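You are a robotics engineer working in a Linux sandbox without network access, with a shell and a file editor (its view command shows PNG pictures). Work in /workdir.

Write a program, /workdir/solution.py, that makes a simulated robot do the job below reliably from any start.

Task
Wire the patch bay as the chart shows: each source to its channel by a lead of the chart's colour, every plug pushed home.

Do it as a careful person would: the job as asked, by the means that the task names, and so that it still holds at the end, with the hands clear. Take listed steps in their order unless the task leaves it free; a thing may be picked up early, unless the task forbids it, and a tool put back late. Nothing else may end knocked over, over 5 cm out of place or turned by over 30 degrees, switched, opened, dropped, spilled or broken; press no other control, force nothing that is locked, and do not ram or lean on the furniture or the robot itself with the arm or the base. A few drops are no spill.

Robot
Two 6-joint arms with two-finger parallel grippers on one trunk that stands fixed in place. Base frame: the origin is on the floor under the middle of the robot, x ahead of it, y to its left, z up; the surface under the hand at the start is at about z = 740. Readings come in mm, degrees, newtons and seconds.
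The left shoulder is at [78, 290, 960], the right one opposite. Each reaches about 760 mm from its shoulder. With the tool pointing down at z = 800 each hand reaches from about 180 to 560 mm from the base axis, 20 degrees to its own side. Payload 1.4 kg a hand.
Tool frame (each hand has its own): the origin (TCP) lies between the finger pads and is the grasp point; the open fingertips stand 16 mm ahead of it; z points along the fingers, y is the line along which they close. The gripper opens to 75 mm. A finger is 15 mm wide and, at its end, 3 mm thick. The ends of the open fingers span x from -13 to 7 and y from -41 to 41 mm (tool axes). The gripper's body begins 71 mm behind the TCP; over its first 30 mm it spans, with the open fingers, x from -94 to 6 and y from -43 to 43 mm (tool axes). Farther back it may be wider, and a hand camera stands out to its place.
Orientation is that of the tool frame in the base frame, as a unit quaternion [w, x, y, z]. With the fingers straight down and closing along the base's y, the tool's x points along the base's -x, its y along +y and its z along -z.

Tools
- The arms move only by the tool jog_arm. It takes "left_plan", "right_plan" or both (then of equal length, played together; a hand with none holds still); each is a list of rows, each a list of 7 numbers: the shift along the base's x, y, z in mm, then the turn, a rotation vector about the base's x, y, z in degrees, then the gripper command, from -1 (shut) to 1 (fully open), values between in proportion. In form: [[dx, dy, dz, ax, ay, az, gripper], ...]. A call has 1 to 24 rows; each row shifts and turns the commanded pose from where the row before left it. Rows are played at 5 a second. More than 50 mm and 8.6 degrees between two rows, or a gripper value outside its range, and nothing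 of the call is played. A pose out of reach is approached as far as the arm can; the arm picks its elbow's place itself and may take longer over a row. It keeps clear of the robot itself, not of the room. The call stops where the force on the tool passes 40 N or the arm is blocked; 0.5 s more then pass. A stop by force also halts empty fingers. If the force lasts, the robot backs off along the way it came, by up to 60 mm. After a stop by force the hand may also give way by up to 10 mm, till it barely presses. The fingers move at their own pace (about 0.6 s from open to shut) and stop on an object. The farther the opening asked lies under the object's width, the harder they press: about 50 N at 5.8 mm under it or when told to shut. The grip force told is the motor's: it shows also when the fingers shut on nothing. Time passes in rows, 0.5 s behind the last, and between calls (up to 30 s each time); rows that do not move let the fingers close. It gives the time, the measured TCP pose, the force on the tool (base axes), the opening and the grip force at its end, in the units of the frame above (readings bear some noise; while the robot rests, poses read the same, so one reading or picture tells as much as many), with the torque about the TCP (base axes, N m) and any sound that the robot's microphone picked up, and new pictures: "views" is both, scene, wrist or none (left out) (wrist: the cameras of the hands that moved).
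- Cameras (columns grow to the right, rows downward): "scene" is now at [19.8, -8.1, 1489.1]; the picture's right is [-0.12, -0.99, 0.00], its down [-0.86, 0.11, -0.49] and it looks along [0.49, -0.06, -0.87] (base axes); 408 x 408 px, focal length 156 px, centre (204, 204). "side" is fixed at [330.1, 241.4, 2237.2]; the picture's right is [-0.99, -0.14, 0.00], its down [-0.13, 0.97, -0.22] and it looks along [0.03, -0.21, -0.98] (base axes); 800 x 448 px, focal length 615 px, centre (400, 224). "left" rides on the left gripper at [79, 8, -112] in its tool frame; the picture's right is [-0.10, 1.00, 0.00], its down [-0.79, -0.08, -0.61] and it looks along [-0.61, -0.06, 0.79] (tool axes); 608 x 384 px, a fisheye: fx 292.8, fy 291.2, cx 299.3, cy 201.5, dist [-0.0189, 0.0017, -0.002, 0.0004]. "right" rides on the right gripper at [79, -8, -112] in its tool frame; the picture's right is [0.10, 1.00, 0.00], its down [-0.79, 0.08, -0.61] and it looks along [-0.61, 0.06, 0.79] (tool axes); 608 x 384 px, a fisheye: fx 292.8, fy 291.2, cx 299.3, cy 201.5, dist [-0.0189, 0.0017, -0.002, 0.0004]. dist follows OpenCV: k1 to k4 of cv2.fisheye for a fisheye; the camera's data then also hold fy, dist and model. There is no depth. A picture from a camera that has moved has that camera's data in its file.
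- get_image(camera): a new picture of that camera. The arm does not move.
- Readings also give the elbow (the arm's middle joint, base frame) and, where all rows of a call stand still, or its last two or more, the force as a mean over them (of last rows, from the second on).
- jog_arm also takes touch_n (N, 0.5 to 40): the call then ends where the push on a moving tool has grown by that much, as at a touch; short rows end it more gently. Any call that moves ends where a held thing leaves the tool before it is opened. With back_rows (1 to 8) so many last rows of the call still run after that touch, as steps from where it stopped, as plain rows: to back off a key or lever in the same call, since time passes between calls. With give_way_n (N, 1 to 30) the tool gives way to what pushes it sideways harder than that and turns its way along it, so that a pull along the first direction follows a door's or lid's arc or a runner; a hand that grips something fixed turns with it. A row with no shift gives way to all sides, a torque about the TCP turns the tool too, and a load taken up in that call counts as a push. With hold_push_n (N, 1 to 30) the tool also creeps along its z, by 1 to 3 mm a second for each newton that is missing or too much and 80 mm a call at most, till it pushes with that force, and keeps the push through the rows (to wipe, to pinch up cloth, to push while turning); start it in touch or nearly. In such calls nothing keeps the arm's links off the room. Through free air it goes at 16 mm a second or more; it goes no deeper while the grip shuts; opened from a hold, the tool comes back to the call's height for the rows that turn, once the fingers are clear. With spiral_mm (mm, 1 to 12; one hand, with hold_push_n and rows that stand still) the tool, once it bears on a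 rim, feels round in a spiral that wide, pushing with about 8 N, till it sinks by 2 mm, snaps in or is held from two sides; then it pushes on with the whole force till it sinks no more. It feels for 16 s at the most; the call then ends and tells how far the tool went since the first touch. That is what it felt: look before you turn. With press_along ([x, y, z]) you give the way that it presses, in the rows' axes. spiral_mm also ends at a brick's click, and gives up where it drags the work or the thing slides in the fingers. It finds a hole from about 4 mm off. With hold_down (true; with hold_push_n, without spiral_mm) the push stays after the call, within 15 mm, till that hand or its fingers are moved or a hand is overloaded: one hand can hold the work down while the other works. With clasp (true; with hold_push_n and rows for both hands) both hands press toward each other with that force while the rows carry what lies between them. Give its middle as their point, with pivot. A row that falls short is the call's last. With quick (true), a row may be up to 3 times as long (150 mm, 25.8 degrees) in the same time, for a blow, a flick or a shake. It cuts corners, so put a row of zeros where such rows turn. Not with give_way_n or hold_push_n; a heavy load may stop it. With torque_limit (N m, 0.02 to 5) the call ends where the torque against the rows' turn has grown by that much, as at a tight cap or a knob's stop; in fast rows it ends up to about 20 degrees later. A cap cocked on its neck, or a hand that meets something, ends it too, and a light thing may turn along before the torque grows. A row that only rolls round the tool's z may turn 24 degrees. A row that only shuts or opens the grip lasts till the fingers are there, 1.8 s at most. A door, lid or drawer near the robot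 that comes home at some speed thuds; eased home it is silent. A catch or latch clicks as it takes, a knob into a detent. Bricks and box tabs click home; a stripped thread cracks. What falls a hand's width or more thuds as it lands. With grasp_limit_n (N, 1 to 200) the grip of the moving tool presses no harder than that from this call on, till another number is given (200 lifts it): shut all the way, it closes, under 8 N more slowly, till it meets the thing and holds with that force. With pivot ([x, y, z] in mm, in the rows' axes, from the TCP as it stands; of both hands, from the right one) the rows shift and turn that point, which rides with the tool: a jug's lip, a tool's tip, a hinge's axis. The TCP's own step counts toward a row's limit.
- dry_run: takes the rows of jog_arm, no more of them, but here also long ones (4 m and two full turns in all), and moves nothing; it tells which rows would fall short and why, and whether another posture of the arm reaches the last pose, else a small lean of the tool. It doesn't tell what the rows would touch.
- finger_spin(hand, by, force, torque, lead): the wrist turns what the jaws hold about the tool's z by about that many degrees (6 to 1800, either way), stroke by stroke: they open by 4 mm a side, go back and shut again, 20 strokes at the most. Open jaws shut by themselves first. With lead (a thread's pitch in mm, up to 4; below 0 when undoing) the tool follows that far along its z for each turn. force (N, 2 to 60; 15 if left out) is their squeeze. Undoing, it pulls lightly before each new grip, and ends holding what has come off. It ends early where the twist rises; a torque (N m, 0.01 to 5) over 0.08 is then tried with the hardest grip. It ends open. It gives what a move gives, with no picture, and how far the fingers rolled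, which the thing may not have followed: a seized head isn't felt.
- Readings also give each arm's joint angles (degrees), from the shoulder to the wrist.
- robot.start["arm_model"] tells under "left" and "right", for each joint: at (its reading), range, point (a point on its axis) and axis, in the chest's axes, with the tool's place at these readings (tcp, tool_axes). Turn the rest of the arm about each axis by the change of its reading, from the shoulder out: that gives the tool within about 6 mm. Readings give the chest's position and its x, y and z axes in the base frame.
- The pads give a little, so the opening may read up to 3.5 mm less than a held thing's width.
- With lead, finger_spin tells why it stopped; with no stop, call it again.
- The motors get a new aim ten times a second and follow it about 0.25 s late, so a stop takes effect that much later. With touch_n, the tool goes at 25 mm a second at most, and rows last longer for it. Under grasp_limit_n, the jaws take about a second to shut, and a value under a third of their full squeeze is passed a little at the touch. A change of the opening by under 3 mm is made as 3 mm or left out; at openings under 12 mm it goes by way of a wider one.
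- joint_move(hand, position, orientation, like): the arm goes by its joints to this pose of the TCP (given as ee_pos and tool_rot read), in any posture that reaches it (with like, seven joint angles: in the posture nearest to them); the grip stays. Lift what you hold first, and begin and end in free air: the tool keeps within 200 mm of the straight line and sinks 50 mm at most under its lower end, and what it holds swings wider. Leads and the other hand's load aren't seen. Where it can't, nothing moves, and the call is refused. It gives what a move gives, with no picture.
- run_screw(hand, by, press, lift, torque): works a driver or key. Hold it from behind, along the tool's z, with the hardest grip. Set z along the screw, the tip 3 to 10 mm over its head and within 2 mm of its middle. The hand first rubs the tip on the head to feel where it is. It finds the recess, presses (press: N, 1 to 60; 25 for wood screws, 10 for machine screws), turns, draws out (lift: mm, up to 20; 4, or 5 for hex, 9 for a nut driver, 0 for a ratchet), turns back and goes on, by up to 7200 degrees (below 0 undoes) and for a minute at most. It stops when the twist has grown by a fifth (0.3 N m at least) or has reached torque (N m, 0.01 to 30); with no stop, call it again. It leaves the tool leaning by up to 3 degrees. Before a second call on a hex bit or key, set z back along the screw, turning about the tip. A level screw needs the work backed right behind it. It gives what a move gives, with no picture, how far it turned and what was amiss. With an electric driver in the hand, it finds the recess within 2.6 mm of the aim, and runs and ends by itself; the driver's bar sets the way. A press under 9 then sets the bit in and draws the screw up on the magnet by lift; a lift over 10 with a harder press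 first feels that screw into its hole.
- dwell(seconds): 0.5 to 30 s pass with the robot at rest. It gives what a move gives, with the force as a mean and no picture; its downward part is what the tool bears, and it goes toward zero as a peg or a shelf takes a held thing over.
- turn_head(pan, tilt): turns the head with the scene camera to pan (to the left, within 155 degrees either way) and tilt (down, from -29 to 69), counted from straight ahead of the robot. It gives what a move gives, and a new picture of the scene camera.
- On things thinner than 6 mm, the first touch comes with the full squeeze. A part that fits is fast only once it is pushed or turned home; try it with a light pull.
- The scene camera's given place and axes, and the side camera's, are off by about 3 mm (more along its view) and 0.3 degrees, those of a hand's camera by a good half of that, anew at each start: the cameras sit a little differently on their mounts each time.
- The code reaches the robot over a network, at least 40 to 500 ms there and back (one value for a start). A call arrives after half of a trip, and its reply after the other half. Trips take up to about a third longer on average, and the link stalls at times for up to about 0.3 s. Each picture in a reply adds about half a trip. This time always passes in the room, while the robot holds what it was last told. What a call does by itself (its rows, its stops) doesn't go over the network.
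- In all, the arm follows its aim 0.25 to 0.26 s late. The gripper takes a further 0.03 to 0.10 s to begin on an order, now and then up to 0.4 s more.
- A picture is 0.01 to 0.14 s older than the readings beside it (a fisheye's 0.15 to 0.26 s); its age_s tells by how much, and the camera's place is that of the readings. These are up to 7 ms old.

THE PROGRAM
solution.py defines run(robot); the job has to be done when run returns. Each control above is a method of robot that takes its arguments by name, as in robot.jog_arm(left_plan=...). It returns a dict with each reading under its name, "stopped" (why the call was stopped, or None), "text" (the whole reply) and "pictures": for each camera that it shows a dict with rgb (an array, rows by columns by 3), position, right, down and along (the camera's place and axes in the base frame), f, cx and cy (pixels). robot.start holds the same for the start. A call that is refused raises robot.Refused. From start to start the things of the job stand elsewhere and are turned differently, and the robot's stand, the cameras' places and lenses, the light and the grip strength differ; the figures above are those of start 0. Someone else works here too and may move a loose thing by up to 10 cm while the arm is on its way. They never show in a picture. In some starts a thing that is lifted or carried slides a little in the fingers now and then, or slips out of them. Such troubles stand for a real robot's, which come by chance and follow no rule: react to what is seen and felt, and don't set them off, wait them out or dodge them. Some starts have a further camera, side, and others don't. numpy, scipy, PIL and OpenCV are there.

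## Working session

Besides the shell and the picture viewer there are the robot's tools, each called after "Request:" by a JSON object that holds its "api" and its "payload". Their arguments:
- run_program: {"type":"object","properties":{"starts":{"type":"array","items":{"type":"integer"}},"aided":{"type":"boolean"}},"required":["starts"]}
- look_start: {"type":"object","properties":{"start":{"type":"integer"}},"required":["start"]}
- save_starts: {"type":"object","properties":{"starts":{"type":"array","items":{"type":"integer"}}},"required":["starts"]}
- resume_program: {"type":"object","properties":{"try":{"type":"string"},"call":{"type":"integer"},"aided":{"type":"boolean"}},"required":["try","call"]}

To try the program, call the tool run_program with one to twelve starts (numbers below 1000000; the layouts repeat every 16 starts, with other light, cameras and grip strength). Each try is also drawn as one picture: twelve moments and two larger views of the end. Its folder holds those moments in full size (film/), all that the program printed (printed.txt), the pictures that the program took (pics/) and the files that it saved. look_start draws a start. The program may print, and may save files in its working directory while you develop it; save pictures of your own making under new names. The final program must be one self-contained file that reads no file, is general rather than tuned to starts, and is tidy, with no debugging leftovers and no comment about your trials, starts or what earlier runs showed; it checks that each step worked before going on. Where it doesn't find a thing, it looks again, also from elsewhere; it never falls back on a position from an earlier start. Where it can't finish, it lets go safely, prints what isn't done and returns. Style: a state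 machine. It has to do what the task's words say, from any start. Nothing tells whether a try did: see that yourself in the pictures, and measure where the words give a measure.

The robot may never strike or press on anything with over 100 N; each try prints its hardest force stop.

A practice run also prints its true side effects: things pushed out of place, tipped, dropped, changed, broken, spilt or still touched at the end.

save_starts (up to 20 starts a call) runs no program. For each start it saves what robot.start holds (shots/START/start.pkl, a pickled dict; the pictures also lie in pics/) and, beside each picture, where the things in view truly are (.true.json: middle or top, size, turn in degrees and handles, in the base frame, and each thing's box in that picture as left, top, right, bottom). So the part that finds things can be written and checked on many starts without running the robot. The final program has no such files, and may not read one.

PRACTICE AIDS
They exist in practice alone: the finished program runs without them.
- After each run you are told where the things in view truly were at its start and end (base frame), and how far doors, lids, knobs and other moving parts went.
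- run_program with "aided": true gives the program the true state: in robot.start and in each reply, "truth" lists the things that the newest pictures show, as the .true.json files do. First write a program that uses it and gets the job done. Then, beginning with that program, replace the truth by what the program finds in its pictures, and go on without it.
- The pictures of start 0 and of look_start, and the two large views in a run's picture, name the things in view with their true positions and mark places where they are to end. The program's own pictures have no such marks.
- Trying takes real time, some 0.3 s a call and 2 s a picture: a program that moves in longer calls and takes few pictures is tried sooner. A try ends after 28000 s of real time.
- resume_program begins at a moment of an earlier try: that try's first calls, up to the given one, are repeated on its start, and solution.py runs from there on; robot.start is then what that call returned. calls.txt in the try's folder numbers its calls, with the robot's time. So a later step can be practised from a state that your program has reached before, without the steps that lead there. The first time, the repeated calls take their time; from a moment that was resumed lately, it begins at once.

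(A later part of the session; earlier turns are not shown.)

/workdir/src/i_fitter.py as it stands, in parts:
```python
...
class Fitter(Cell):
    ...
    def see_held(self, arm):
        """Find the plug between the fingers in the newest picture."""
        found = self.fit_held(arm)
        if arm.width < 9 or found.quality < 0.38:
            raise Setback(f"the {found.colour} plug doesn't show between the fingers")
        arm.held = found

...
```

```bash
cd /workdir && sed -i 's/found.quality < 0.38/found.quality < 0.33/' src/i_fitter.py && awk -F'[[ ]' '$2>=100 && $2<=146' runs/022_start172/out.txt | grep -v "TIP\|STATE" | cut -c1-200 | head -70; cat work/t61.py
```

```text
[100 298s]   r seat_state/seat/let_go_bay/relax [ 479.2 -237.5  851.8] [81.7 39.9  2.2] lag [ 0.1 -0.1  0.2 -0.2  0.   0.1] F [0.9, -0.6, 2.3] w 0.0   
[101 302s]   r seat/let_go_bay/move/follow [ 303.6 -483.6 1009. ] [-15.   14.9  -0.1] lag [-0.2  0.3 -0.5  0.9  0.5  0.7] F [-2.5, 3.5, -3.3] w 0.0   
[102 304s]   l check_state/release/grip [ 413.1 -157.4  824.2] [-7.2 41.5  2.8] lag [-0.2 -0.1  0.2 -0.1 -0.2  0.1] F [-1.02, 1.62, 0.03] w 21.3   
[103 306s]   l check_state/release/follow [ 384.6 -155.9  888.7] [-7.  40.1  3.5] lag [ 0.3 -2.9  1.1 -0.4  1.1  0.2] F [0.48, -0.35, -2.34] w 21.3 PIC  
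[103 306s] DEPTH 7 30.599603211835927
[104 310s]   l look_from/travel/move/follow [356.5  51.3 931.5] [-0.2 -5.3  0.3] lag [-0.5 -1.6  1.1 -0.  -0.7 -0.7] F [3.62, -3.43, 0.52] w 0.0 PIC  
[104 310s] LEADS b(541,-334,89)/(501,-333,89) r(585,-348,94)/(625,-345,94) y(469,-335,90)/(428,-334,89) r(390,-311,104)/(350,-319,103) y(609,261,-67)/(570,255,-89) r(483,269,-94)/(522,273,-96) b(356,2
[104 310s] MATE U8 PLAN ['(-147,18,80)']
[104 310s] MOVE L9r+0 right yellow  from (-147,18,80) grip (42.0, 0, 0) cost 3.0  cpu 0.0
[105 315s]   l step_aside/travel/move/follow [ 299.6  478.3 1007.3] [15.2 14.2 -0.2] lag [-0.5  0.6 -0.4  0.2 -0.8 -1. ] F [-3.1, -3.4, -3.6] w 0.0   
[106 320s]   r pick_state/travel/move/follow [302.2   1.1 798.4] [73.8 41.3  0.4] lag [ 0.1  1.2  0.2 -0.6 -0.8 -0.6] F [0.09, -0.1, 2.53] w 28.1 PIC  
[107 323s]   r pick_state/pick/shut_at/settle [300.1  -0.5 769.8] [70.8 41.2  0.6] lag [ 0.5  1.2  0.2 -0.9  0.8  0.5] F [0.8, -0.6, 3.0] w 28.1   
[108 324s]   r pick/shut_at/move/follow [299.6  -0.4 759.1] [70.5 41.2  0.8] lag [ 0.6  2.5  0.1 -3.   0.8 -0.9] F [-2.3, -6.0, 13.9] w 28.1   
[109 325s]   r pick_state/pick/shut_at/press [305.    0.7 761. ] [71.9 42.  -1.5] lag [ 0.5  1.8  0.5  0.5 -0.1  0.3] F [-1.4, -5.0, 11.6] w 27.8   
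[110 327s]   r pick_state/pick/shut_at/grip [297.9   4.2 761.2] [72.  42.5  0.8] lag [ 0.3  1.8  0.3  0.6  0.9 -0. ] F [-1.38, -2.26, 8.14] w 12.0 PIC  
[110 327s] BOTTOM [3.2 1.4 0.7] pitch 3.5 yaw 0.4 q 0.46 slid 3.2
[111 329s]   r pick_state/pick/follow [305.3  11.7 800.6] [71.2 41.6  0.3] lag [ 0.6 -1.5 -1.2  0.4  1.   0.7] F [-0.26, -1.04, -3.85] w 12.0 PIC  
[111 329s] PICKED yellow [306.7  15.2 748.1] 71 (42.0, 0, 0) w 12.0 [2.6 1.3 0.8] pitch 3.1 yaw 0.5 q 0.54 bite 7.2
[112 333s]   r carry_state/bring/move/follow [ 334.3 -133.3  883.7] [-1.1 35.8 13.9] lag [-2.6 -2.8 -1.4  6.7 13.9 -1.2] F [3.96, 14.89, -14.04] w 12.0 PIC  
[113 339s]   r enter_state/enter/move/follow [ 351.4 -189.9  793.1] [ 8.8 42.8 10.1] lag [-2.3  0.9  0.5  2.9 11.5 -2.1] F [-2.06, 9.09, 4.75] w 12.2 PIC  
[114 343s]   r enter_state/enter/settle [ 357.4 -199.5  794.9] [21.3 42.8 17.3] lag [-3.   0.8 -0.7  1.  19.2 -2.2] F [-5.65, 13.33, 3.22] w 12.2 PIC  
[115 345s]   r enter_state/enter/settle [ 360.8 -195.   789.4] [26.8 48.1 14.9] lag [-5.1 -1.8 -1.9  8.6 21.  -1.6] F [-2.0, 3.1, 1.3] w 12.2 PIC stopped in row 7 (right hand): the arm was blocked; th
[115 345s] PRINT ENTER: the right arm: stopped in row 7 (right hand): the arm was blocked; the commanded pose is now the measured one
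[116 347s]   r recover_state/relax [ 360.4 -192.9  790.3] [26.8 48.2 15.7] lag [-0.  -0.  -0.   0.1  0.2 -0.1] F [-2.03, 3.77, 1.02] w 12.2   
[117 348s]   r recover_state/relax [ 358.8 -194.4  788.5] [26.9 47.6 15.2] lag [-0.   0.   0.1 -0.3  0.   0. ] F [-2.0, 2.8, 0.2] w 12.2   
[118 350s]   r recover_state/back_off/follow [ 332.7 -193.7  840.5] [24.1 44.2 18. ] lag [-0.  -1.6 -1.2 -0.1  1.1 -0.3] F [0.9, 5.3, -5.4] w 12.2   
[119 352s]   r recover_state/move/follow [ 327.4 -186.2  869.7] [ 7.7 37.3 13. ] lag [-1.8 -4.7 -0.6  2.4 15.  -2.3] F [2.2, 15.14, -12.3] w 12.2 PIC  
[120 358s]   r enter_state/enter/move/follow [ 350.7 -228.2  783.7] [18.  42.5 11.5] lag [-2.8 -1.   1.5 -0.8 11.  -3.1] F [-3.26, 14.26, 6.12] w 12.2 PIC  
[121 361s]   r enter_state/enter/settle [ 350.  -233.   777.7] [23.2 40.1 18.5] lag [-4.  -0.6 -1.  -1.2 17.8 -3.7] F [-8.15, 19.51, 6.74] w 12.2 PIC  
[122 363s]   r enter_state/enter/settle [ 365.5 -246.9  771.8] [26.3 45.3 12. ] lag [-3.6 -4.6 -3.3  7.5 16.6 -1. ] F [-0.5, -0.3, 0.6] w 12.2 PIC stopped in row 6 (right hand): the arm was blocked; t
[122 363s] PRINT ENTER: the right arm: stopped in row 6 (right hand): the arm was blocked; the commanded pose is now the measured one
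[123 365s]   r recover_state/relax [ 361.9 -236.9  772.4] [26.8 45.1 14.4] lag [-0.9 -0.1  0.1 -0.1  0.7 -0.6] F [-1.85, -0.32, 1.23] w 12.2   
[124 366s]   r recover_state/relax [ 361.1 -235.4  771.7] [26.3 44.4 14.8] lag [-0.4 -0.   0.3 -0.6  0.  -0.6] F [-2.1, -1.5, 0.8] w 12.2   
[125 368s]   r recover_state/back_off/follow [ 346.7 -235.8  831.7] [25.9 44.  14.9] lag [-1.  -2.1 -0.   0.2 -1.3 -1.2] F [-0.3, 0.8, -3.2] w 12.2   
[126 372s]   r shift_state/bring/move/follow [ 300.  -244.7  801.1] [88.6 40.2  0.4] lag [-2.   0.4 -0.5  1.4  0.1 -4.2] F [-2.9, 1.6, 0.3] w 12.2   
[127 374s]   r shift_state/put_down/move/follow [ 297.4 -241.1  755. ] [89.2 41.2  0.6] lag [-2.2  0.7  0.6 -0.4 -1.3 -3.6] F [-0.5, 1.9, 3.8] w 12.2   
[128 374s]   r shift_state/put_down [ 298.7 -232.8  755. ] [89.2 42.   0.9] lag [-1.5 -0.1  0.1  0.3  0.1 -2.1] F [-1.2, -1.8, -0.1] w 12.2   
[129 376s]   r shift_state/put_down/grip [ 298.2 -233.9  754.3] [88.9 41.4  1.2] lag [-1.6 -0.1  0.   0.4 -0.1 -2.6] F [-0.15, -1.04, -0.06] w 26.0   
[130 377s]   r shift_state/put_down/follow [ 299.4 -240.4  800.3] [89.3 41.2  0.2] lag [-2.4 -1.1 -0.7  1.8 -1.3 -3.7] F [0.1, 0.0, -2.6] w 26.3   
[131 383s]   r look_from/travel/move/follow [ 345.4 -223.3  902.8] [-1.5 -4.8  0.8] lag [-0.8 -1.7 -2.3  8.5 -0.7 -0.1] F [-4.4, 0.22, -13.77] w 2.3 PIC  
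[131 383s] LEADS b(541,-334,89)/(501,-333,89) r(585,-348,94)/(625,-345,94) y(609,261,-67)/(570,255,-89) r(483,269,-94)/(522,273,-96) b(356,239,-86)/(317,235,-85) y(435,-357,95)/(298,-217,88) r(388,-31
[132 386s]   r look_from/travel/move/follow [ 337.4 -211.1  906. ] [33.6 -7.1 -5.7] lag [-1.5 -3.6 -0.2  6.8 -2.  -4. ] F [7.77, -1.23, -12.25] w 2.3 PIC  
[132 386s] LEADS b(541,-334,89)/(501,-333,89) r(585,-348,94)/(625,-345,94) y(609,261,-67)/(570,255,-89) r(483,269,-94)/(522,273,-96) b(356,239,-86)/(317,235,-85) y(298,-215,89)/(436,-354,87) r(390,-31
[133 391s]   r look_from/travel/move/follow [ 326.3 -236.8  907.1] [-32.6 -14.1   9.7] lag [ 2.  -4.2 -2.   4.3  7.8  6.7] F [10.98, 9.85, -16.57] w 2.3 PIC  
[133 391s] LEADS b(541,-334,89)/(501,-333,89) r(585,-348,94)/(625,-345,94) y(609,261,-67)/(570,255,-89) r(483,269,-94)/(522,273,-96) b(356,239,-86)/(317,235,-85) y(298,-215,89)/(436,-354,87) r(390,-31
[134 394s]   r look_from/travel/move/follow [ 333.7 -237.5  906.4] [-4.5 -8.   0.4] lag [ 0.1  0.5 -5.7  6.3  1.9 -4.8] F [-2.64, 4.33, -15.4] w 2.3 PIC  
[134 394s] LEADS b(541,-334,89)/(501,-333,89) r(585,-348,94)/(625,-345,94) y(609,261,-67)/(570,255,-89) r(483,269,-94)/(522,273,-96) b(356,239,-86)/(317,235,-85) y(512,-387,64) y(299,-214,93)/(432,-35
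[134 394s] MATE U8 PLAN ['(-126,-102,84)']
[134 394s] MOVE L9r+22 right yellow  from (-126,-102,84) grip (42.0, 0, 0) cost 0.0  cpu 0.1
[135 401s]   r pick_state/travel/move/follow [ 258.8 -242.4  826.2] [89.9 33.3 -4.5] lag [ -0.8  21.1 -11.5  -2.3  -9.4  -5.7] F [-0.27, 0.93, 2.15] w 28.3 PIC  
[136 403s]   r pick_state/move/follow [ 276.7 -231.3  796.9] [80.7 40.2  2.6] lag [-0.4  2.6 -4.1 -1.6 -2.2 -0.3] F [-2.86, 1.26, 1.24] w 28.3 PIC  
[137 405s]   r pick_state/pick/shut_at/settle [ 276.1 -239.4  763.4] [81.9 39.2  1.8] lag [-0.4  1.7 -3.  -0.4 -0.3 -1.7] F [-0.9, 0.6, 2.0] w 28.3   
[138 407s]   r pick_state/pick/shut_at/settle [ 297.6 -234.6  767.9] [82.9 41.4 -0.9] lag [-0.7  2.  -0.4  0.1 -0.  -1.5] F [-0.6, 0.4, 2.9] w 28.3   
[139 409s]   r pick/shut_at/move/follow [ 293.3 -235.6  753. ] [82.9 41.4  0.5] lag [-0.6  2.6  0.1 -1.3 -1.2 -1.1] F [-0.8, -0.9, 7.5] w 28.3   
[140 410s]   r pick_state/pick/shut_at/press [ 295.7 -232.9  754.6] [84.2 42.6 -0.7] lag [-0.6  2.2  0.3 -0.2  1.   0.1] F [-0.8, -0.2, 6.5] w 28.3   
[141 412s]   r pick_state/pick/shut_at/grip [ 289.2 -232.6  754.1] [83.  42.6  1.5] lag [-0.5  2.2  0.1 -0.8  1.  -0.2] F [-1.38, 0.16, 6.05] w 12.0 PIC  
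[141 412s] BOTTOM [4.  1.4 0. ] pitch 0.1 yaw 0.7 q 0.53 slid 4.0
[142 414s]   r pick_state/pick/follow [ 300.5 -222.3  801.4] [83.5 42.1 -1. ] lag [-0.2 -0.6 -0.7  0.3  0.2  0.3] F [0.23, -0.37, -4.42] w 12.0 PIC  
[142 414s] PICKED yellow [ 297.2 -220.8  743.9] 83 (42.0, 0, 0) w 12.0 [3.8 1.4 0.8] pitch 1.2 yaw 0.7 q 0.57 bite 7.6
[143 418s]   r carry_state/bring/move/follow [ 331.9 -296.   877.1] [ 8.4 35.3 24.6] lag [-1.9 -2.   0.9 -5.9  0.5  0.7] F [2.73, 1.74, -2.13] w 12.0 PIC  
[144 425s]   r enter_state/enter/move/follow [ 397.2 -376.4  781.1] [27.5 39.8 22.3] lag [-0.4  1.6  1.4 -1.2 -0.4 -0. ] F [-0.27, -0.59, 2.05] w 12.0 PIC  
[145 428s]   r enter_state/enter/settle [ 406.4 -366.8  778. ] [27.1 39.6 22.8] lag [ 0.   1.4 -0.  -1.6  0.1  0.2] F [-5.13, 1.15, 3.56] w 12.0 PIC  
[145 428s] PRINT ENTER: the yellow plug doesn't show between the fingers
[146 430s]   r recover_state/relax [ 408.  -365.7  778.9] [27. 40. 23.] lag [-0.   0.1  0.  -0.1  0.2  0.1] F [-1.4, -1.8, -0.4] w 12.0   
import re,glob,sys,numpy as np
np.set_printoptions(precision=1,suppress=True,linewidth=200)
FR=np.array([0.48, 1.1, 0.88, 0.8, 0.64, 0.54])
rows=[]
for f in sorted(glob.glob('runs/02[02]_*/out.txt')):
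    for l in open(f):
        m=re.match(r'\[(\d+) \d+s\]\s+([lr]) (\S+) \[(.*?)\] \[(.*?)\] lag \[(.*?)\] F \[(.*?)\] w ([\d.]+)',l)
        if m and m[3].endswith('follow') and not re.search('shut_at|put_down|hold_bay',m[3]):
            rows.append((f[5:-8],int(m[1]),m[2],m[3],np.array(m[6].split(),float),np.array(m[7].split(','),float),float(m[8])))
ok=[r for r in rows if not (r[0]=='022_start161' and r[1]>135) and not (r[0]=='022_start172' and r[1]>111)]
L=np.array([np.abs(r[4]) for r in ok]); F=np.array([np.linalg.norm(r[5]) for r in ok])
print(len(ok))
for p in (50,90,99,99.9,100): print(p,np.percentile(L,p,axis=0),np.percentile(F,p).round(1))
for r in ok:
    if np.linalg.norm(r[5])>11 or (np.abs(r[4])/FR).max()>7: print(r[:4],r[4],r[5],r[6])
```

```bash
cd /workdir && python3 work/t61.py | head -30 | cut -c1-200
```

```text
3924
50 [0.4 1.1 0.9 0.9 0.7 0.6] 3.9
90 [0.7 1.8 1.8 1.9 1.3 1.1] 7.0
99 [1.2 2.8 4.3 3.9 2.4 2.1] 9.8
99.9 [ 1.7  4.1 10.4  6.1  3.4  2.8] 15.2
100 [37.2 19.2 21.9  9.3  4.3  3.3] 19.2
('020_start0', 55, 'r', 'pick_state/pick/move/follow') [ 0.5  2.4  0.2 -2.2  0.6  0.1] [-1.3 -6.5 13.6] 27.8
('020_start0', 110, 'l', 'pick_state/pick/move/follow') [ 0.5  2.1 -1.1 -2.2  1.2 -0.5] [-4.3  7.8  8.3] 28.1
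('020_start0', 247, 'r', 'pick/travel/move/follow') [ 0.7 -2.9  8.3 -5.4  1.8  1.7] [ 0.7 -1.4  1.1] 36.2
('020_start0', 261, 'r', 'look_from/travel/move/follow') [  1.2   5.3 -13.1   8.5   3.4  -0.2] [-7.1  1.  -2.4] 12.4
('020_start11', 414, 'r', 'carry_state/carry/move/follow') [-0.4  2.4 -7.1  4.5  1.6  0.4] [ 2.9 -1.7  3.7] 11.7
('020_start12', 111, 'l', 'pick_state/pick/move/follow') [-0.3  2.5 -1.1 -3.2  0.7  0.4] [-7.6  6.9 13. ] 27.8
('020_start12', 125, 'l', 'pick_state/pick/move/follow') [-0.2  2.5 -1.1 -3.2 -0.3 -0.2] [-5.7  5.5 11. ] 27.8
('020_start12', 236, 'l', 'pick_state/pick/move/follow') [ 0.3  2.1  0.4 -2.2  1.6  0.6] [-2.6  4.1 13.4] 31.7
('020_start12', 355, 'r', 'pick_state/pick/move/follow') [-0.2  2.6  0.8 -3.9 -0.8  1. ] [-4.9  2.9 14.8] 28.1
('020_start12', 370, 'r', 'pick_state/pick/move/follow') [-0.5  2.9  0.1 -2.5 -0.8 -0.2] [-4.7  3.2 10.3] 31.8
('020_start12', 385, 'r', 'pick_state/pick/move/follow') [-0.4  2.8  0.2 -2.8 -1.4 -0.2] [-4.2  1.3 11.6] 31.7
('020_start3', 307, 'l', 'pick_state/pick/move/follow') [ 0.2  1.   1.2 -3.1  1.8  0.2] [-1.6  2.1 11.5] 27.9
('020_start3', 488, 'r', 'pick/travel/move/follow') [ 0.6 -3.5 10.5 -6.1  1.1  0.7] [ 0.  -0.6  1.7] 31.9
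('020_start3', 490, 'r', 'pick_state/pick/move/follow') [ 0.5 -1.1  1.9 -5.7  3.6 -1.7] [ 2.6 -3.8  9.1] 32.3
('020_start3', 494, 'r', 'carry_state/carry/move/follow') [ 1.1  1.3 -8.3  6.1  2.2  1.1] [-1.9 -0.1 -3.8] 12.0
('020_start3', 495, 'r', 'carry_state/carry/move/follow') [ 0.9  3.2 -9.   4.8  1.5  0.8] [-3.1 -2.  -5.3] 12.0
('020_start3', 496, 'r', 'carry_state/carry/move/follow') [  0.7   4.  -10.4   4.   -0.2   0.3] [-4.1 -6.9 -3.5] 12.0
('020_start3', 622, 'l', 'pick_state/pick/move/follow') [ 0.8  2.   0.5 -2.6  0.6  0.8] [-3.6 -1.7 11.2] 28.1
('020_start7', 56, 'l', 'pick_state/pick/move/follow') [ 0.4  2.2 -1.  -2.4  0.6  0.4] [-4.2  9.2  8.6] 27.9
('020_start7', 136, 'l', 'pick_state/pick/move/follow') [ 0.6  2.2  0.3 -2.4  0.7  0.2] [-6.3  6.5 16.9] 27.2
('020_start7', 459, 'r', 'shift_state/carry/move/follow') [ 37.2 -19.2  21.9  -5.6  -0.1  -0. ] [ 0.6 -0.5  0.9] 0.0
('020_start7', 557, 'l', 'pick_state/pick/move/follow') [ 0.2  2.3 -0.2 -2.2 -1.5 -1.3] [-7.5 -0.3 14.6] 28.0
('022_start164', 213, 'r', 'look_from/travel/move/follow') [ 0.1  3.  -7.1  4.8  1.7  0.7] [-6.3 -6.2 -2.6] 0.0
('022_start164', 231, 'r', 'recover_state/follow') [ 0.5 -1.7 -6.   9.3  1.2  0.7] [-0.8 -0.9 -3.2] 31.5
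```

```bash
cd /workdir && cat work/t63.py; cat work/sum.py; awk -F'[[ ]' '$2>=252 && $2<=312' runs/022_start164/out.txt | grep "TIP\|PRINT\|MOVE\|press" | cut -c1-210 | head -50
```

```text
exec(open('/workdir/work/dbg.py').read())
RUNS={0:'020_start0',1:'022_start161',2:'022_start162',3:'020_start3',4:'022_start164',5:'022_start165',6:'022_start166',7:'020_start7',8:'022_start168',9:'022_start169',10:'022_start170',11:'020_start11',12:'022_start172',13:'022_start173',14:'022_start174',15:'022_start175'}
def mk(s):
    f=f'/workdir/work/first{s}.pkl'
    if not os.path.exists(f):
        for r in load(RUNS[s]):
            if r['kind']=='state' and r['call']>5:
                o=pickle.loads(zlib.decompress(r['blob']))
                if o.table is not None: open(f,'wb').write(r['blob']); break
    c=pickle.loads(zlib.decompress(open(f,'rb').read())); c.known_stances={}; return c
def jn(j): return 'UL'[j//9]+str(j%9+1)
def sn(s): return jn(s.jack)+s.arm.hand[0]+('%+d'%s.roll if s.roll else '')
def plot(c,lab):
    im=np.full((230,540,3),235,np.uint8); P=lambda p:np.round(c.bay.inverse(p)[...,[1,0]]*-0.5+[280,110]).astype(np.int32)
    cv2.fillPoly(im,[P(c.bay([(0,214,0),(110,214,0),(110,-214,0),(0,-214,0)]))],(120,120,120))
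    h=c.table.points[c.table.vertices]; cv2.polylines(im,[P(np.c_[h,0*h[:,0]])],True,(180,180,180))
    for l in c.leads+c.loops:
        col=dict(red=(220,0,0),blue=(0,60,255),yellow=(200,160,0))[l.colour]; cv2.polylines(im,[P(l.cord)],False,col,1,cv2.LINE_AA)
        for p in l.plugs: cv2.line(im,P(p.centre-17*p.axis).tolist(),P(p.centre+17*p.axis).tolist(),col,5); cv2.line(im,P(p.centre).tolist(),P(p.tip).tolist(),(0,0,0),1)
    cv2.putText(im,lab,(150,20),0,0.5,(0,0,0),1); return im
def dist(a,bs): return min([cdist(a[:,:2],b[:,:2]).min(initial=999) for b in bs]+[999])
def simulate(s,ims,each=False):
  c=mk(s); out=[]; t=time.time(); first=plot(c,'layout %d bay %d,%d,%d'%(s,*c.bay.origin[:2],yaw_of(c.bay.axes[:,0]))); total=None
  for n in range(25):
    half=[l for l in c.leads if l.jack is not None]
    if not half and not c.wires_with(0): break
    m=c.second_move(half[0]) if half else c.first_move()
    total=total or m.cost
    if m.lead is None: out.append('NOMOVE'); break
    j=m.stance.jack; loc='?'
    if m.lead.plugs:
      loc='(%d,%d)'%tuple(c.bay.inverse(m.lead.plugs[0].centre)[:2])
      if m.hold.grip is None:
        h=c.hold_for_shift(m)
        if h.grip is None or not np.isfinite(h.cost): out.append('STUCK'+loc); break
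        cost,laid=c.best_spot(h.arm,h.grip.held('red'),c.spots(m.lead,h.plug,m.stance.arm)); c.leads.remove(m.lead)
        if len(laid.plugs)==1: laid.plugs+=[p for p in m.lead.plugs if p is not h.plug]
        d=dist(laid.plug_points,[o.cord for o in c.loops])
        c.leads.append(laid)
        out.append('SHIFT%s%s%s->(%d,%d)%s'%(m.lead.colour[0],loc,h.arm.hand[0],*c.bay.inverse(laid.plugs[0].centre)[:2],'@%d'%d if d<60 else '')); continue
      c.leads.remove(m.lead)
    c.filled[j]=m.lead.colour; g=m.hold.grip; g='[%d,%d]'%(g.roll,g.swing) if g and g.cost>1 else ''
    if m.landing:
        p=m.landing; h=c.half_plugged(j,Plug(p.colour,p.centre-(60 if abs(c.bay.inverse(p.centre)[1]-JACKS[j,1])>150 else -20)*p.axis,p.axis))
        d=dist(h.plug_points,[o.cord for o in c.loops]); e=dist(h.plug_points,[o.points for o in c.leads]); e2=dist(h.cord,[o.plug_points for o in c.leads]); c.leads.append(h)
        out.append('|%s%s%s>%d%s%s%s'%(loc,g,sn(m.stance),c.bay.inverse(h.plugs[0].centre)[1],' LOOP%d'%d if d<60 else '',' LEAD%d'%e if e<30 else '',' OVER%d'%e2 if e2<20 else ''))
    else: out.append(g+sn(m.stance))
    if each: ims.append(plot(c,out[-1]))
  print(s,'%.0fs total %.1f'%(time.time()-t,total),' '.join(out),flush=True); ims.append(first)
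if __name__=='__main__':
  ims=[]
  for s in map(int,sys.argv[1:]): simulate(s,ims,len(sys.argv)==2)
  sheet(ims,3)
import sys,re,glob
# compact story of runs: sum.py 020 [start...]
for d in sorted(glob.glob('/workdir/runs/%s_*'%sys.argv[1]),key=lambda d:int(d.split('start')[-1])):
    if len(sys.argv)>2 and d.split('start')[-1] not in sys.argv[2:]: continue
    out=[]; st=None; tips=[]; insp=False
    try: L=open(d+'/out.txt').read().split('\n')
    except Exception: print(d,'no log'); continue
    def flush():
        global tips
        if tips: out.append(('e%d'%len(tips)) if st=='enter_state' else 's'+'/'.join(tips))
        tips=[]
    for l in L:
        m=re.match(r'\[(\d+) (\d+)s\] (\S+) ?(.*)',l)
        if not m: continue
        c,t,k,r=m.groups()
        if k=='STATE':
            flush(); st=r
            if r=='inspect_state': out.append('\n  INSPECT')
            if r=='unplug_state': out.append('UNPLUG')
            if r=='search_state' and len(out)>1: out.append('SEARCH')
        elif k=='MOVE':
            w=r.split(); g=re.search(r'grip \((.*?)\)',r)[1].replace(' ','').replace('42.0,','').replace('.0','')
            land=re.search(r'land (\S+)',r)
            out.append('%s[%s] %s%s %s%s%s'%('\n  ' if land else '',c,w[0],' SHIFT'+w[1][0] if 'SHIFT' in r else '',re.search(r'from (\S+)',r)[1],'' if g=='0,0' else 'g'+g,'>'+land[1] if land else ''))
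        elif k=='PICKED':
            w=re.search(r'\[([^\]]*)\] pitch (\S+).*bite (\S+)',r); x=float(w[1].split()[0])
            if abs(x)>5 or abs(float(w[2]))>6 or float(w[3])<4.5: out.append('held(x%.0f p%s b%s)'%(x,w[2],w[3]))
        elif k=='BOTTOM':
            x=float(r.split()[-1]); q=float(r.split()[-3])
            if abs(x)>5.5 or q<0.5: out.append('bot(%.0f q%.1f)'%(x,q))
        elif k=='TIP': tips.append('%.0f'%float(r.split('[')[1].split()[0]))
        elif k=='DEPTH':
            if st!='inspect_state': out.append('D'+('-' if 'None' in r else '%.0f'%float(r.split()[1])))
            elif 'None' not in r and float(r.split()[1])<28: out.append('%s:%.0f'%(r.split()[0],float(r.split()[1])))
        elif k=='MATE': out.append('mate'+(''.join(re.findall(r'\(.*?\)',r)) or 'NONE'))
        elif k=='PRINT': flush(); out.append('!!%s:%s!!'%(c,r[:110] if r.startswith(('Not','The')) else r[:70]))
        elif k in('CRASH','CAPPED'): out.append(k)
        elif k=='END': out.append('END t=%s real=%s'%(t,re.search(r'real (\d+)',r)[1]))
    print('==',d.split('/')[-1],' '.join(out))
[252 717s]   l pick_state/pick/shut_at/press [380.4  28.8 757.6] [42.2 42.  -5.4] lag [-0.   1.8  0.8 -0.3 -0.9  0.1] F [-2.3, -2.2, 6.9] w 32.0   
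[257 731s] TIP 6 [-14.9   1.4  -5.6] held [-7.5  0.4 -0.6] pitch 1.9 yaw 0.2 q 0.69 dir [-5.1 -2.7] bay [ 492.1 -136.9  794.4] 1.3
[258 734s] TIP 6 [-8.   2.5 -1.1] held [-7.5  0.4 -0.6] pitch 2.1 yaw 0.2 q 0.70 dir [-1.2 -0.3] bay [ 492.2 -137.1  794.5] 1.0
[259 737s] TIP 6 [-8.5  3.1 -1.7] held [-7.6  0.4 -0.5] pitch 2.1 yaw 0.0 q 0.71 dir [-2.4 -0.5] bay [ 493.2 -136.6  794.9] 0.8
[260 740s] TIP 6 [-7.3  2.4 -1.8] held [-7.   0.4 -0.7] pitch 2.3 yaw -0.1 q 0.71 dir [-2.4 -0.3] bay [ 491.3 -136.8  793.3] 1.7
[261 743s] TIP 6 [-8.2  3.  -1.8] held [-7.8  0.3 -0.5] pitch 2.0 yaw 0.2 q 0.71 dir [-0.2 -1.7] bay [ 492.4 -137.   794.2] 1.2
[263 746s]   l enter_state/enter/press [ 442.9 -215.   822.5] [  0.   38.7 -20. ] lag [-2.4  1.8 -2.8 -2.5  3.2  0.1] F [-10.85, 7.47, 0.59] w 12.1 PIC  
[263 746s] TIP 6 [ 7.   3.6 -0.8] held [-6.1  0.4 -0.9] pitch 2.4 yaw 0.3 q 0.68 dir [-0.6 -1.6] bay [ 491.  -134.2  791.6] 0.3
[266 752s] TIP 6 [-12.2   5.7  -4.7] held [-7.7  0.4 -0.5] pitch 2.0 yaw 0.1 q 0.69 dir [-3.5 -3. ] bay [ 492.6 -137.   794.5] 1.0
[267 755s] TIP 6 [-8.4  2.3 -0.2] held [-7.5  0.4 -0.5] pitch 2.1 yaw 0.1 q 0.72 dir [-2.4 -0.4] bay [ 493.6 -136.9  795. ] 0.4
[268 758s] TIP 6 [-6.6  1.6  0. ] held [-6.3  0.4 -0.9] pitch 2.5 yaw -0.1 q 0.69 dir [-3.   0.4] bay [ 491.3 -137.   793.4] 1.6
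[269 761s] TIP 6 [-9.1  3.8 -1.3] held [-7.3  0.4 -0.6] pitch 2.1 yaw 0.4 q 0.68 dir [-0.2 -2.1] bay [ 492.9 -136.8  794.6] 0.9
[270 764s] TIP 6 [-8.6  2.3  1.1] held [-7.9  0.4 -0.5] pitch 2.1 yaw 0.1 q 0.71 dir [-2.7 -0.2] bay [ 492.2 -136.9  794.3] 1.2
[272 768s]   l enter_state/enter/press [ 443.  -214.4  822.6] [ -0.7  38.5 -20.2] lag [-2.4  1.5 -2.3 -3.3  3.6 -0.1] F [-12.69, 9.35, 0.79] w 12.1 PIC  
[272 768s] TIP 6 [ 6.   3.2 -0.5] held [-7.1  0.3 -0.7] pitch 2.3 yaw 0.0 q 0.71 dir [-3.6 -1.5] bay [ 489.9 -134.4  790.9] 1.0
[275 773s] TIP 6 [-11.1   5.2  -8.6] held [-7.2  0.3 -0.7] pitch 2.1 yaw 0.1 q 0.72 dir [-1.8 -2.9] bay [ 491.6 -137.3  794. ] 1.3
[276 776s] TIP 6 [-7.9  2.6 -3.9] held [-6.8  0.4 -0.8] pitch 2.3 yaw -0.0 q 0.70 dir [-1.4 -0.6] bay [ 493.  -136.7  794.9] 0.8
[277 779s] TIP 6 [-9.   2.7 -3.1] held [-7.7  0.4 -0.6] pitch 2.1 yaw 0.1 q 0.72 dir [-2.4 -0.8] bay [ 492.5 -137.5  794.4] 0.9
[278 782s] TIP 6 [-10.    1.7  -3.7] held [-8.5  0.3 -0.3] pitch 2.0 yaw -0.1 q 0.73 dir [-2.6 -0.9] bay [ 491.5 -137.3  794.1] 1.4
[279 785s] TIP 6 [-8.1  2.8 -4.6] held [-7.3  0.3 -0.6] pitch 2.3 yaw 0.0 q 0.72 dir [-0.8 -0.9] bay [ 491.3 -137.4  793.8] 1.7
[281 788s]   l enter_state/enter/press [ 443.1 -215.3  819. ] [ -1.   38.7 -18.8] lag [-2.4  1.1 -1.3 -3.8  3.4  0.2] F [-13.11, 10.03, 1.26] w 12.1 PIC  
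[281 788s] TIP 6 [ 6.2  2.4 -4.1] held [-7.   0.4 -0.8] pitch 2.3 yaw 0.0 q 0.72 dir [-2.2 -1.7] bay [ 491.7 -134.   792.1] -0.1
[284 794s] TIP 6 [-13.4   6.5  -7.5] held [-8.7  0.3 -0.4] pitch 2.0 yaw -0.2 q 0.73 dir [-4.4 -2.9] bay [ 491.8 -137.2  794.3] 1.3
[285 797s] TIP 6 [-7.5  4.6 -2.6] held [-7.8  0.4 -0.6] pitch 2.2 yaw 0.0 q 0.72 dir [-0.6 -1. ] bay [ 492.  -137.3  793.9] 1.4
[286 800s] TIP 6 [-7.6  4.  -2.2] held [-7.5  0.3 -0.6] pitch 2.3 yaw 0.2 q 0.70 dir [-1.1 -1. ] bay [ 492.4 -137.   794.3] 1.2
[287 803s] TIP 6 [-7.5  2.9  1.2] held [-7.4  0.4 -0.6] pitch 2.3 yaw 0.1 q 0.74 dir [-1.9 -0.5] bay [ 491.6 -137.4  793.9] 1.5
[289 806s]   l enter_state/enter/press [ 442.7 -211.7  821. ] [ -0.3  38.7 -20.1] lag [-2.3  1.8 -3.  -2.2  3.2 -0.1] F [-12.09, 8.67, 0.73] w 12.1 PIC  
[289 806s] TIP 6 [ 5.7  6.7 -1.6] held [-7.5  0.3 -0.7] pitch 2.7 yaw 0.1 q 0.73 dir [-1.8 -0.7] bay [ 490.3 -134.4  791.2] 0.6
[292 812s] TIP 6 [-9.4  2.6 -7.9] held [-5.9  0.3 -1.2] pitch 2.6 yaw 0.1 q 0.71 dir [-2.4 -2.7] bay [ 491.5 -137.4  793.8] 1.5
[293 815s] TIP 6 [-4.9 -0.9 -2.4] held [-2.8  0.3 -1.9] pitch 3.4 yaw -0.5 q 0.73 dir [-1.6  0.6] bay [ 492.6 -136.8  794.5] 0.8
[294 818s] TIP 6 [-11.6   1.4  -2.6] held [-6.1  0.4 -1. ] pitch 2.5 yaw 0.3 q 0.72 dir [-1.4 -2.6] bay [ 492.3 -137.4  794.3] 1.2
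[295 821s] TIP 6 [-9.  -0.4 -2.2] held [-6.7  0.3 -0.9] pitch 2.5 yaw 0.0 q 0.73 dir [-2.  -0.9] bay [ 491.4 -137.5  793.9] 1.6
[296 824s] TIP 6 [-7.2 -0.8 -1.6] held [-5.7  0.4 -1.2] pitch 2.7 yaw 0.1 q 0.73 dir [-0.8 -0.8] bay [ 492.2 -137.2  794.4] 1.1
[298 828s]   l enter_state/enter/press [ 442.8 -215.1  821.2] [ -0.2  38.4 -19.4] lag [-2.2  1.8 -2.9 -2.5  3.1  0.1] F [-8.92, 5.3, 0.73] w 12.1 PIC  
[298 828s] TIP 6 [ 6.6  3.4 -2.4] held [-6.6  0.3 -0.9] pitch 2.7 yaw -0.3 q 0.75 dir [-1.6 -1.4] bay [ 491.1 -134.7  792.3] 0.1
[301 833s] TIP 6 [-10.9   4.   -8.7] held [-6.1  0.4 -1.1] pitch 2.5 yaw 0.3 q 0.70 dir [-2.8 -2.9] bay [ 492.3 -137.4  794.4] 1.0
[302 836s] TIP 6 [-9.   0.6 -5. ] held [-6.5  0.3 -1. ] pitch 2.5 yaw -0.1 q 0.73 dir [-2.6 -0.1] bay [ 491.9 -137.6  794. ] 1.1
[303 839s] TIP 6 [-7.8  1.4 -5.8] held [-5.5  0.3 -1.3] pitch 2.9 yaw -0.0 q 0.71 dir [-1.2 -0.2] bay [ 491.1 -137.8  793.7] 1.5
[304 842s] TIP 6 [-9.8  1.1 -7. ] held [-5.7  0.4 -1.3] pitch 2.5 yaw 0.2 q 0.71 dir [-1.4 -2. ] bay [ 493.4 -137.3  795.3] 0.4
[305 845s] TIP 6 [-9.9  1.4 -6. ] held [-6.7  0.3 -1. ] pitch 2.4 yaw -0.1 q 0.73 dir [-3.4 -0.2] bay [ 490.9 -137.6  793.8] 1.7
[307 849s]   l enter_state/enter/press [ 443.1 -213.8  818. ] [ -1.   38.7 -20.1] lag [-2.4  1.5 -2.4 -3.   3.3 -0.1] F [-9.93, 5.35, 2.18] w 12.1 PIC  
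[307 849s] TIP 6 [ 5.6  3.5 -4.8] held [-7.6  0.3 -0.7] pitch 2.4 yaw -0.2 q 0.74 dir [-4.2 -0.9] bay [ 490.2 -134.4  791. ] 0.8
[309 851s] PRINT ENTER: the plug didn't find source 7
```

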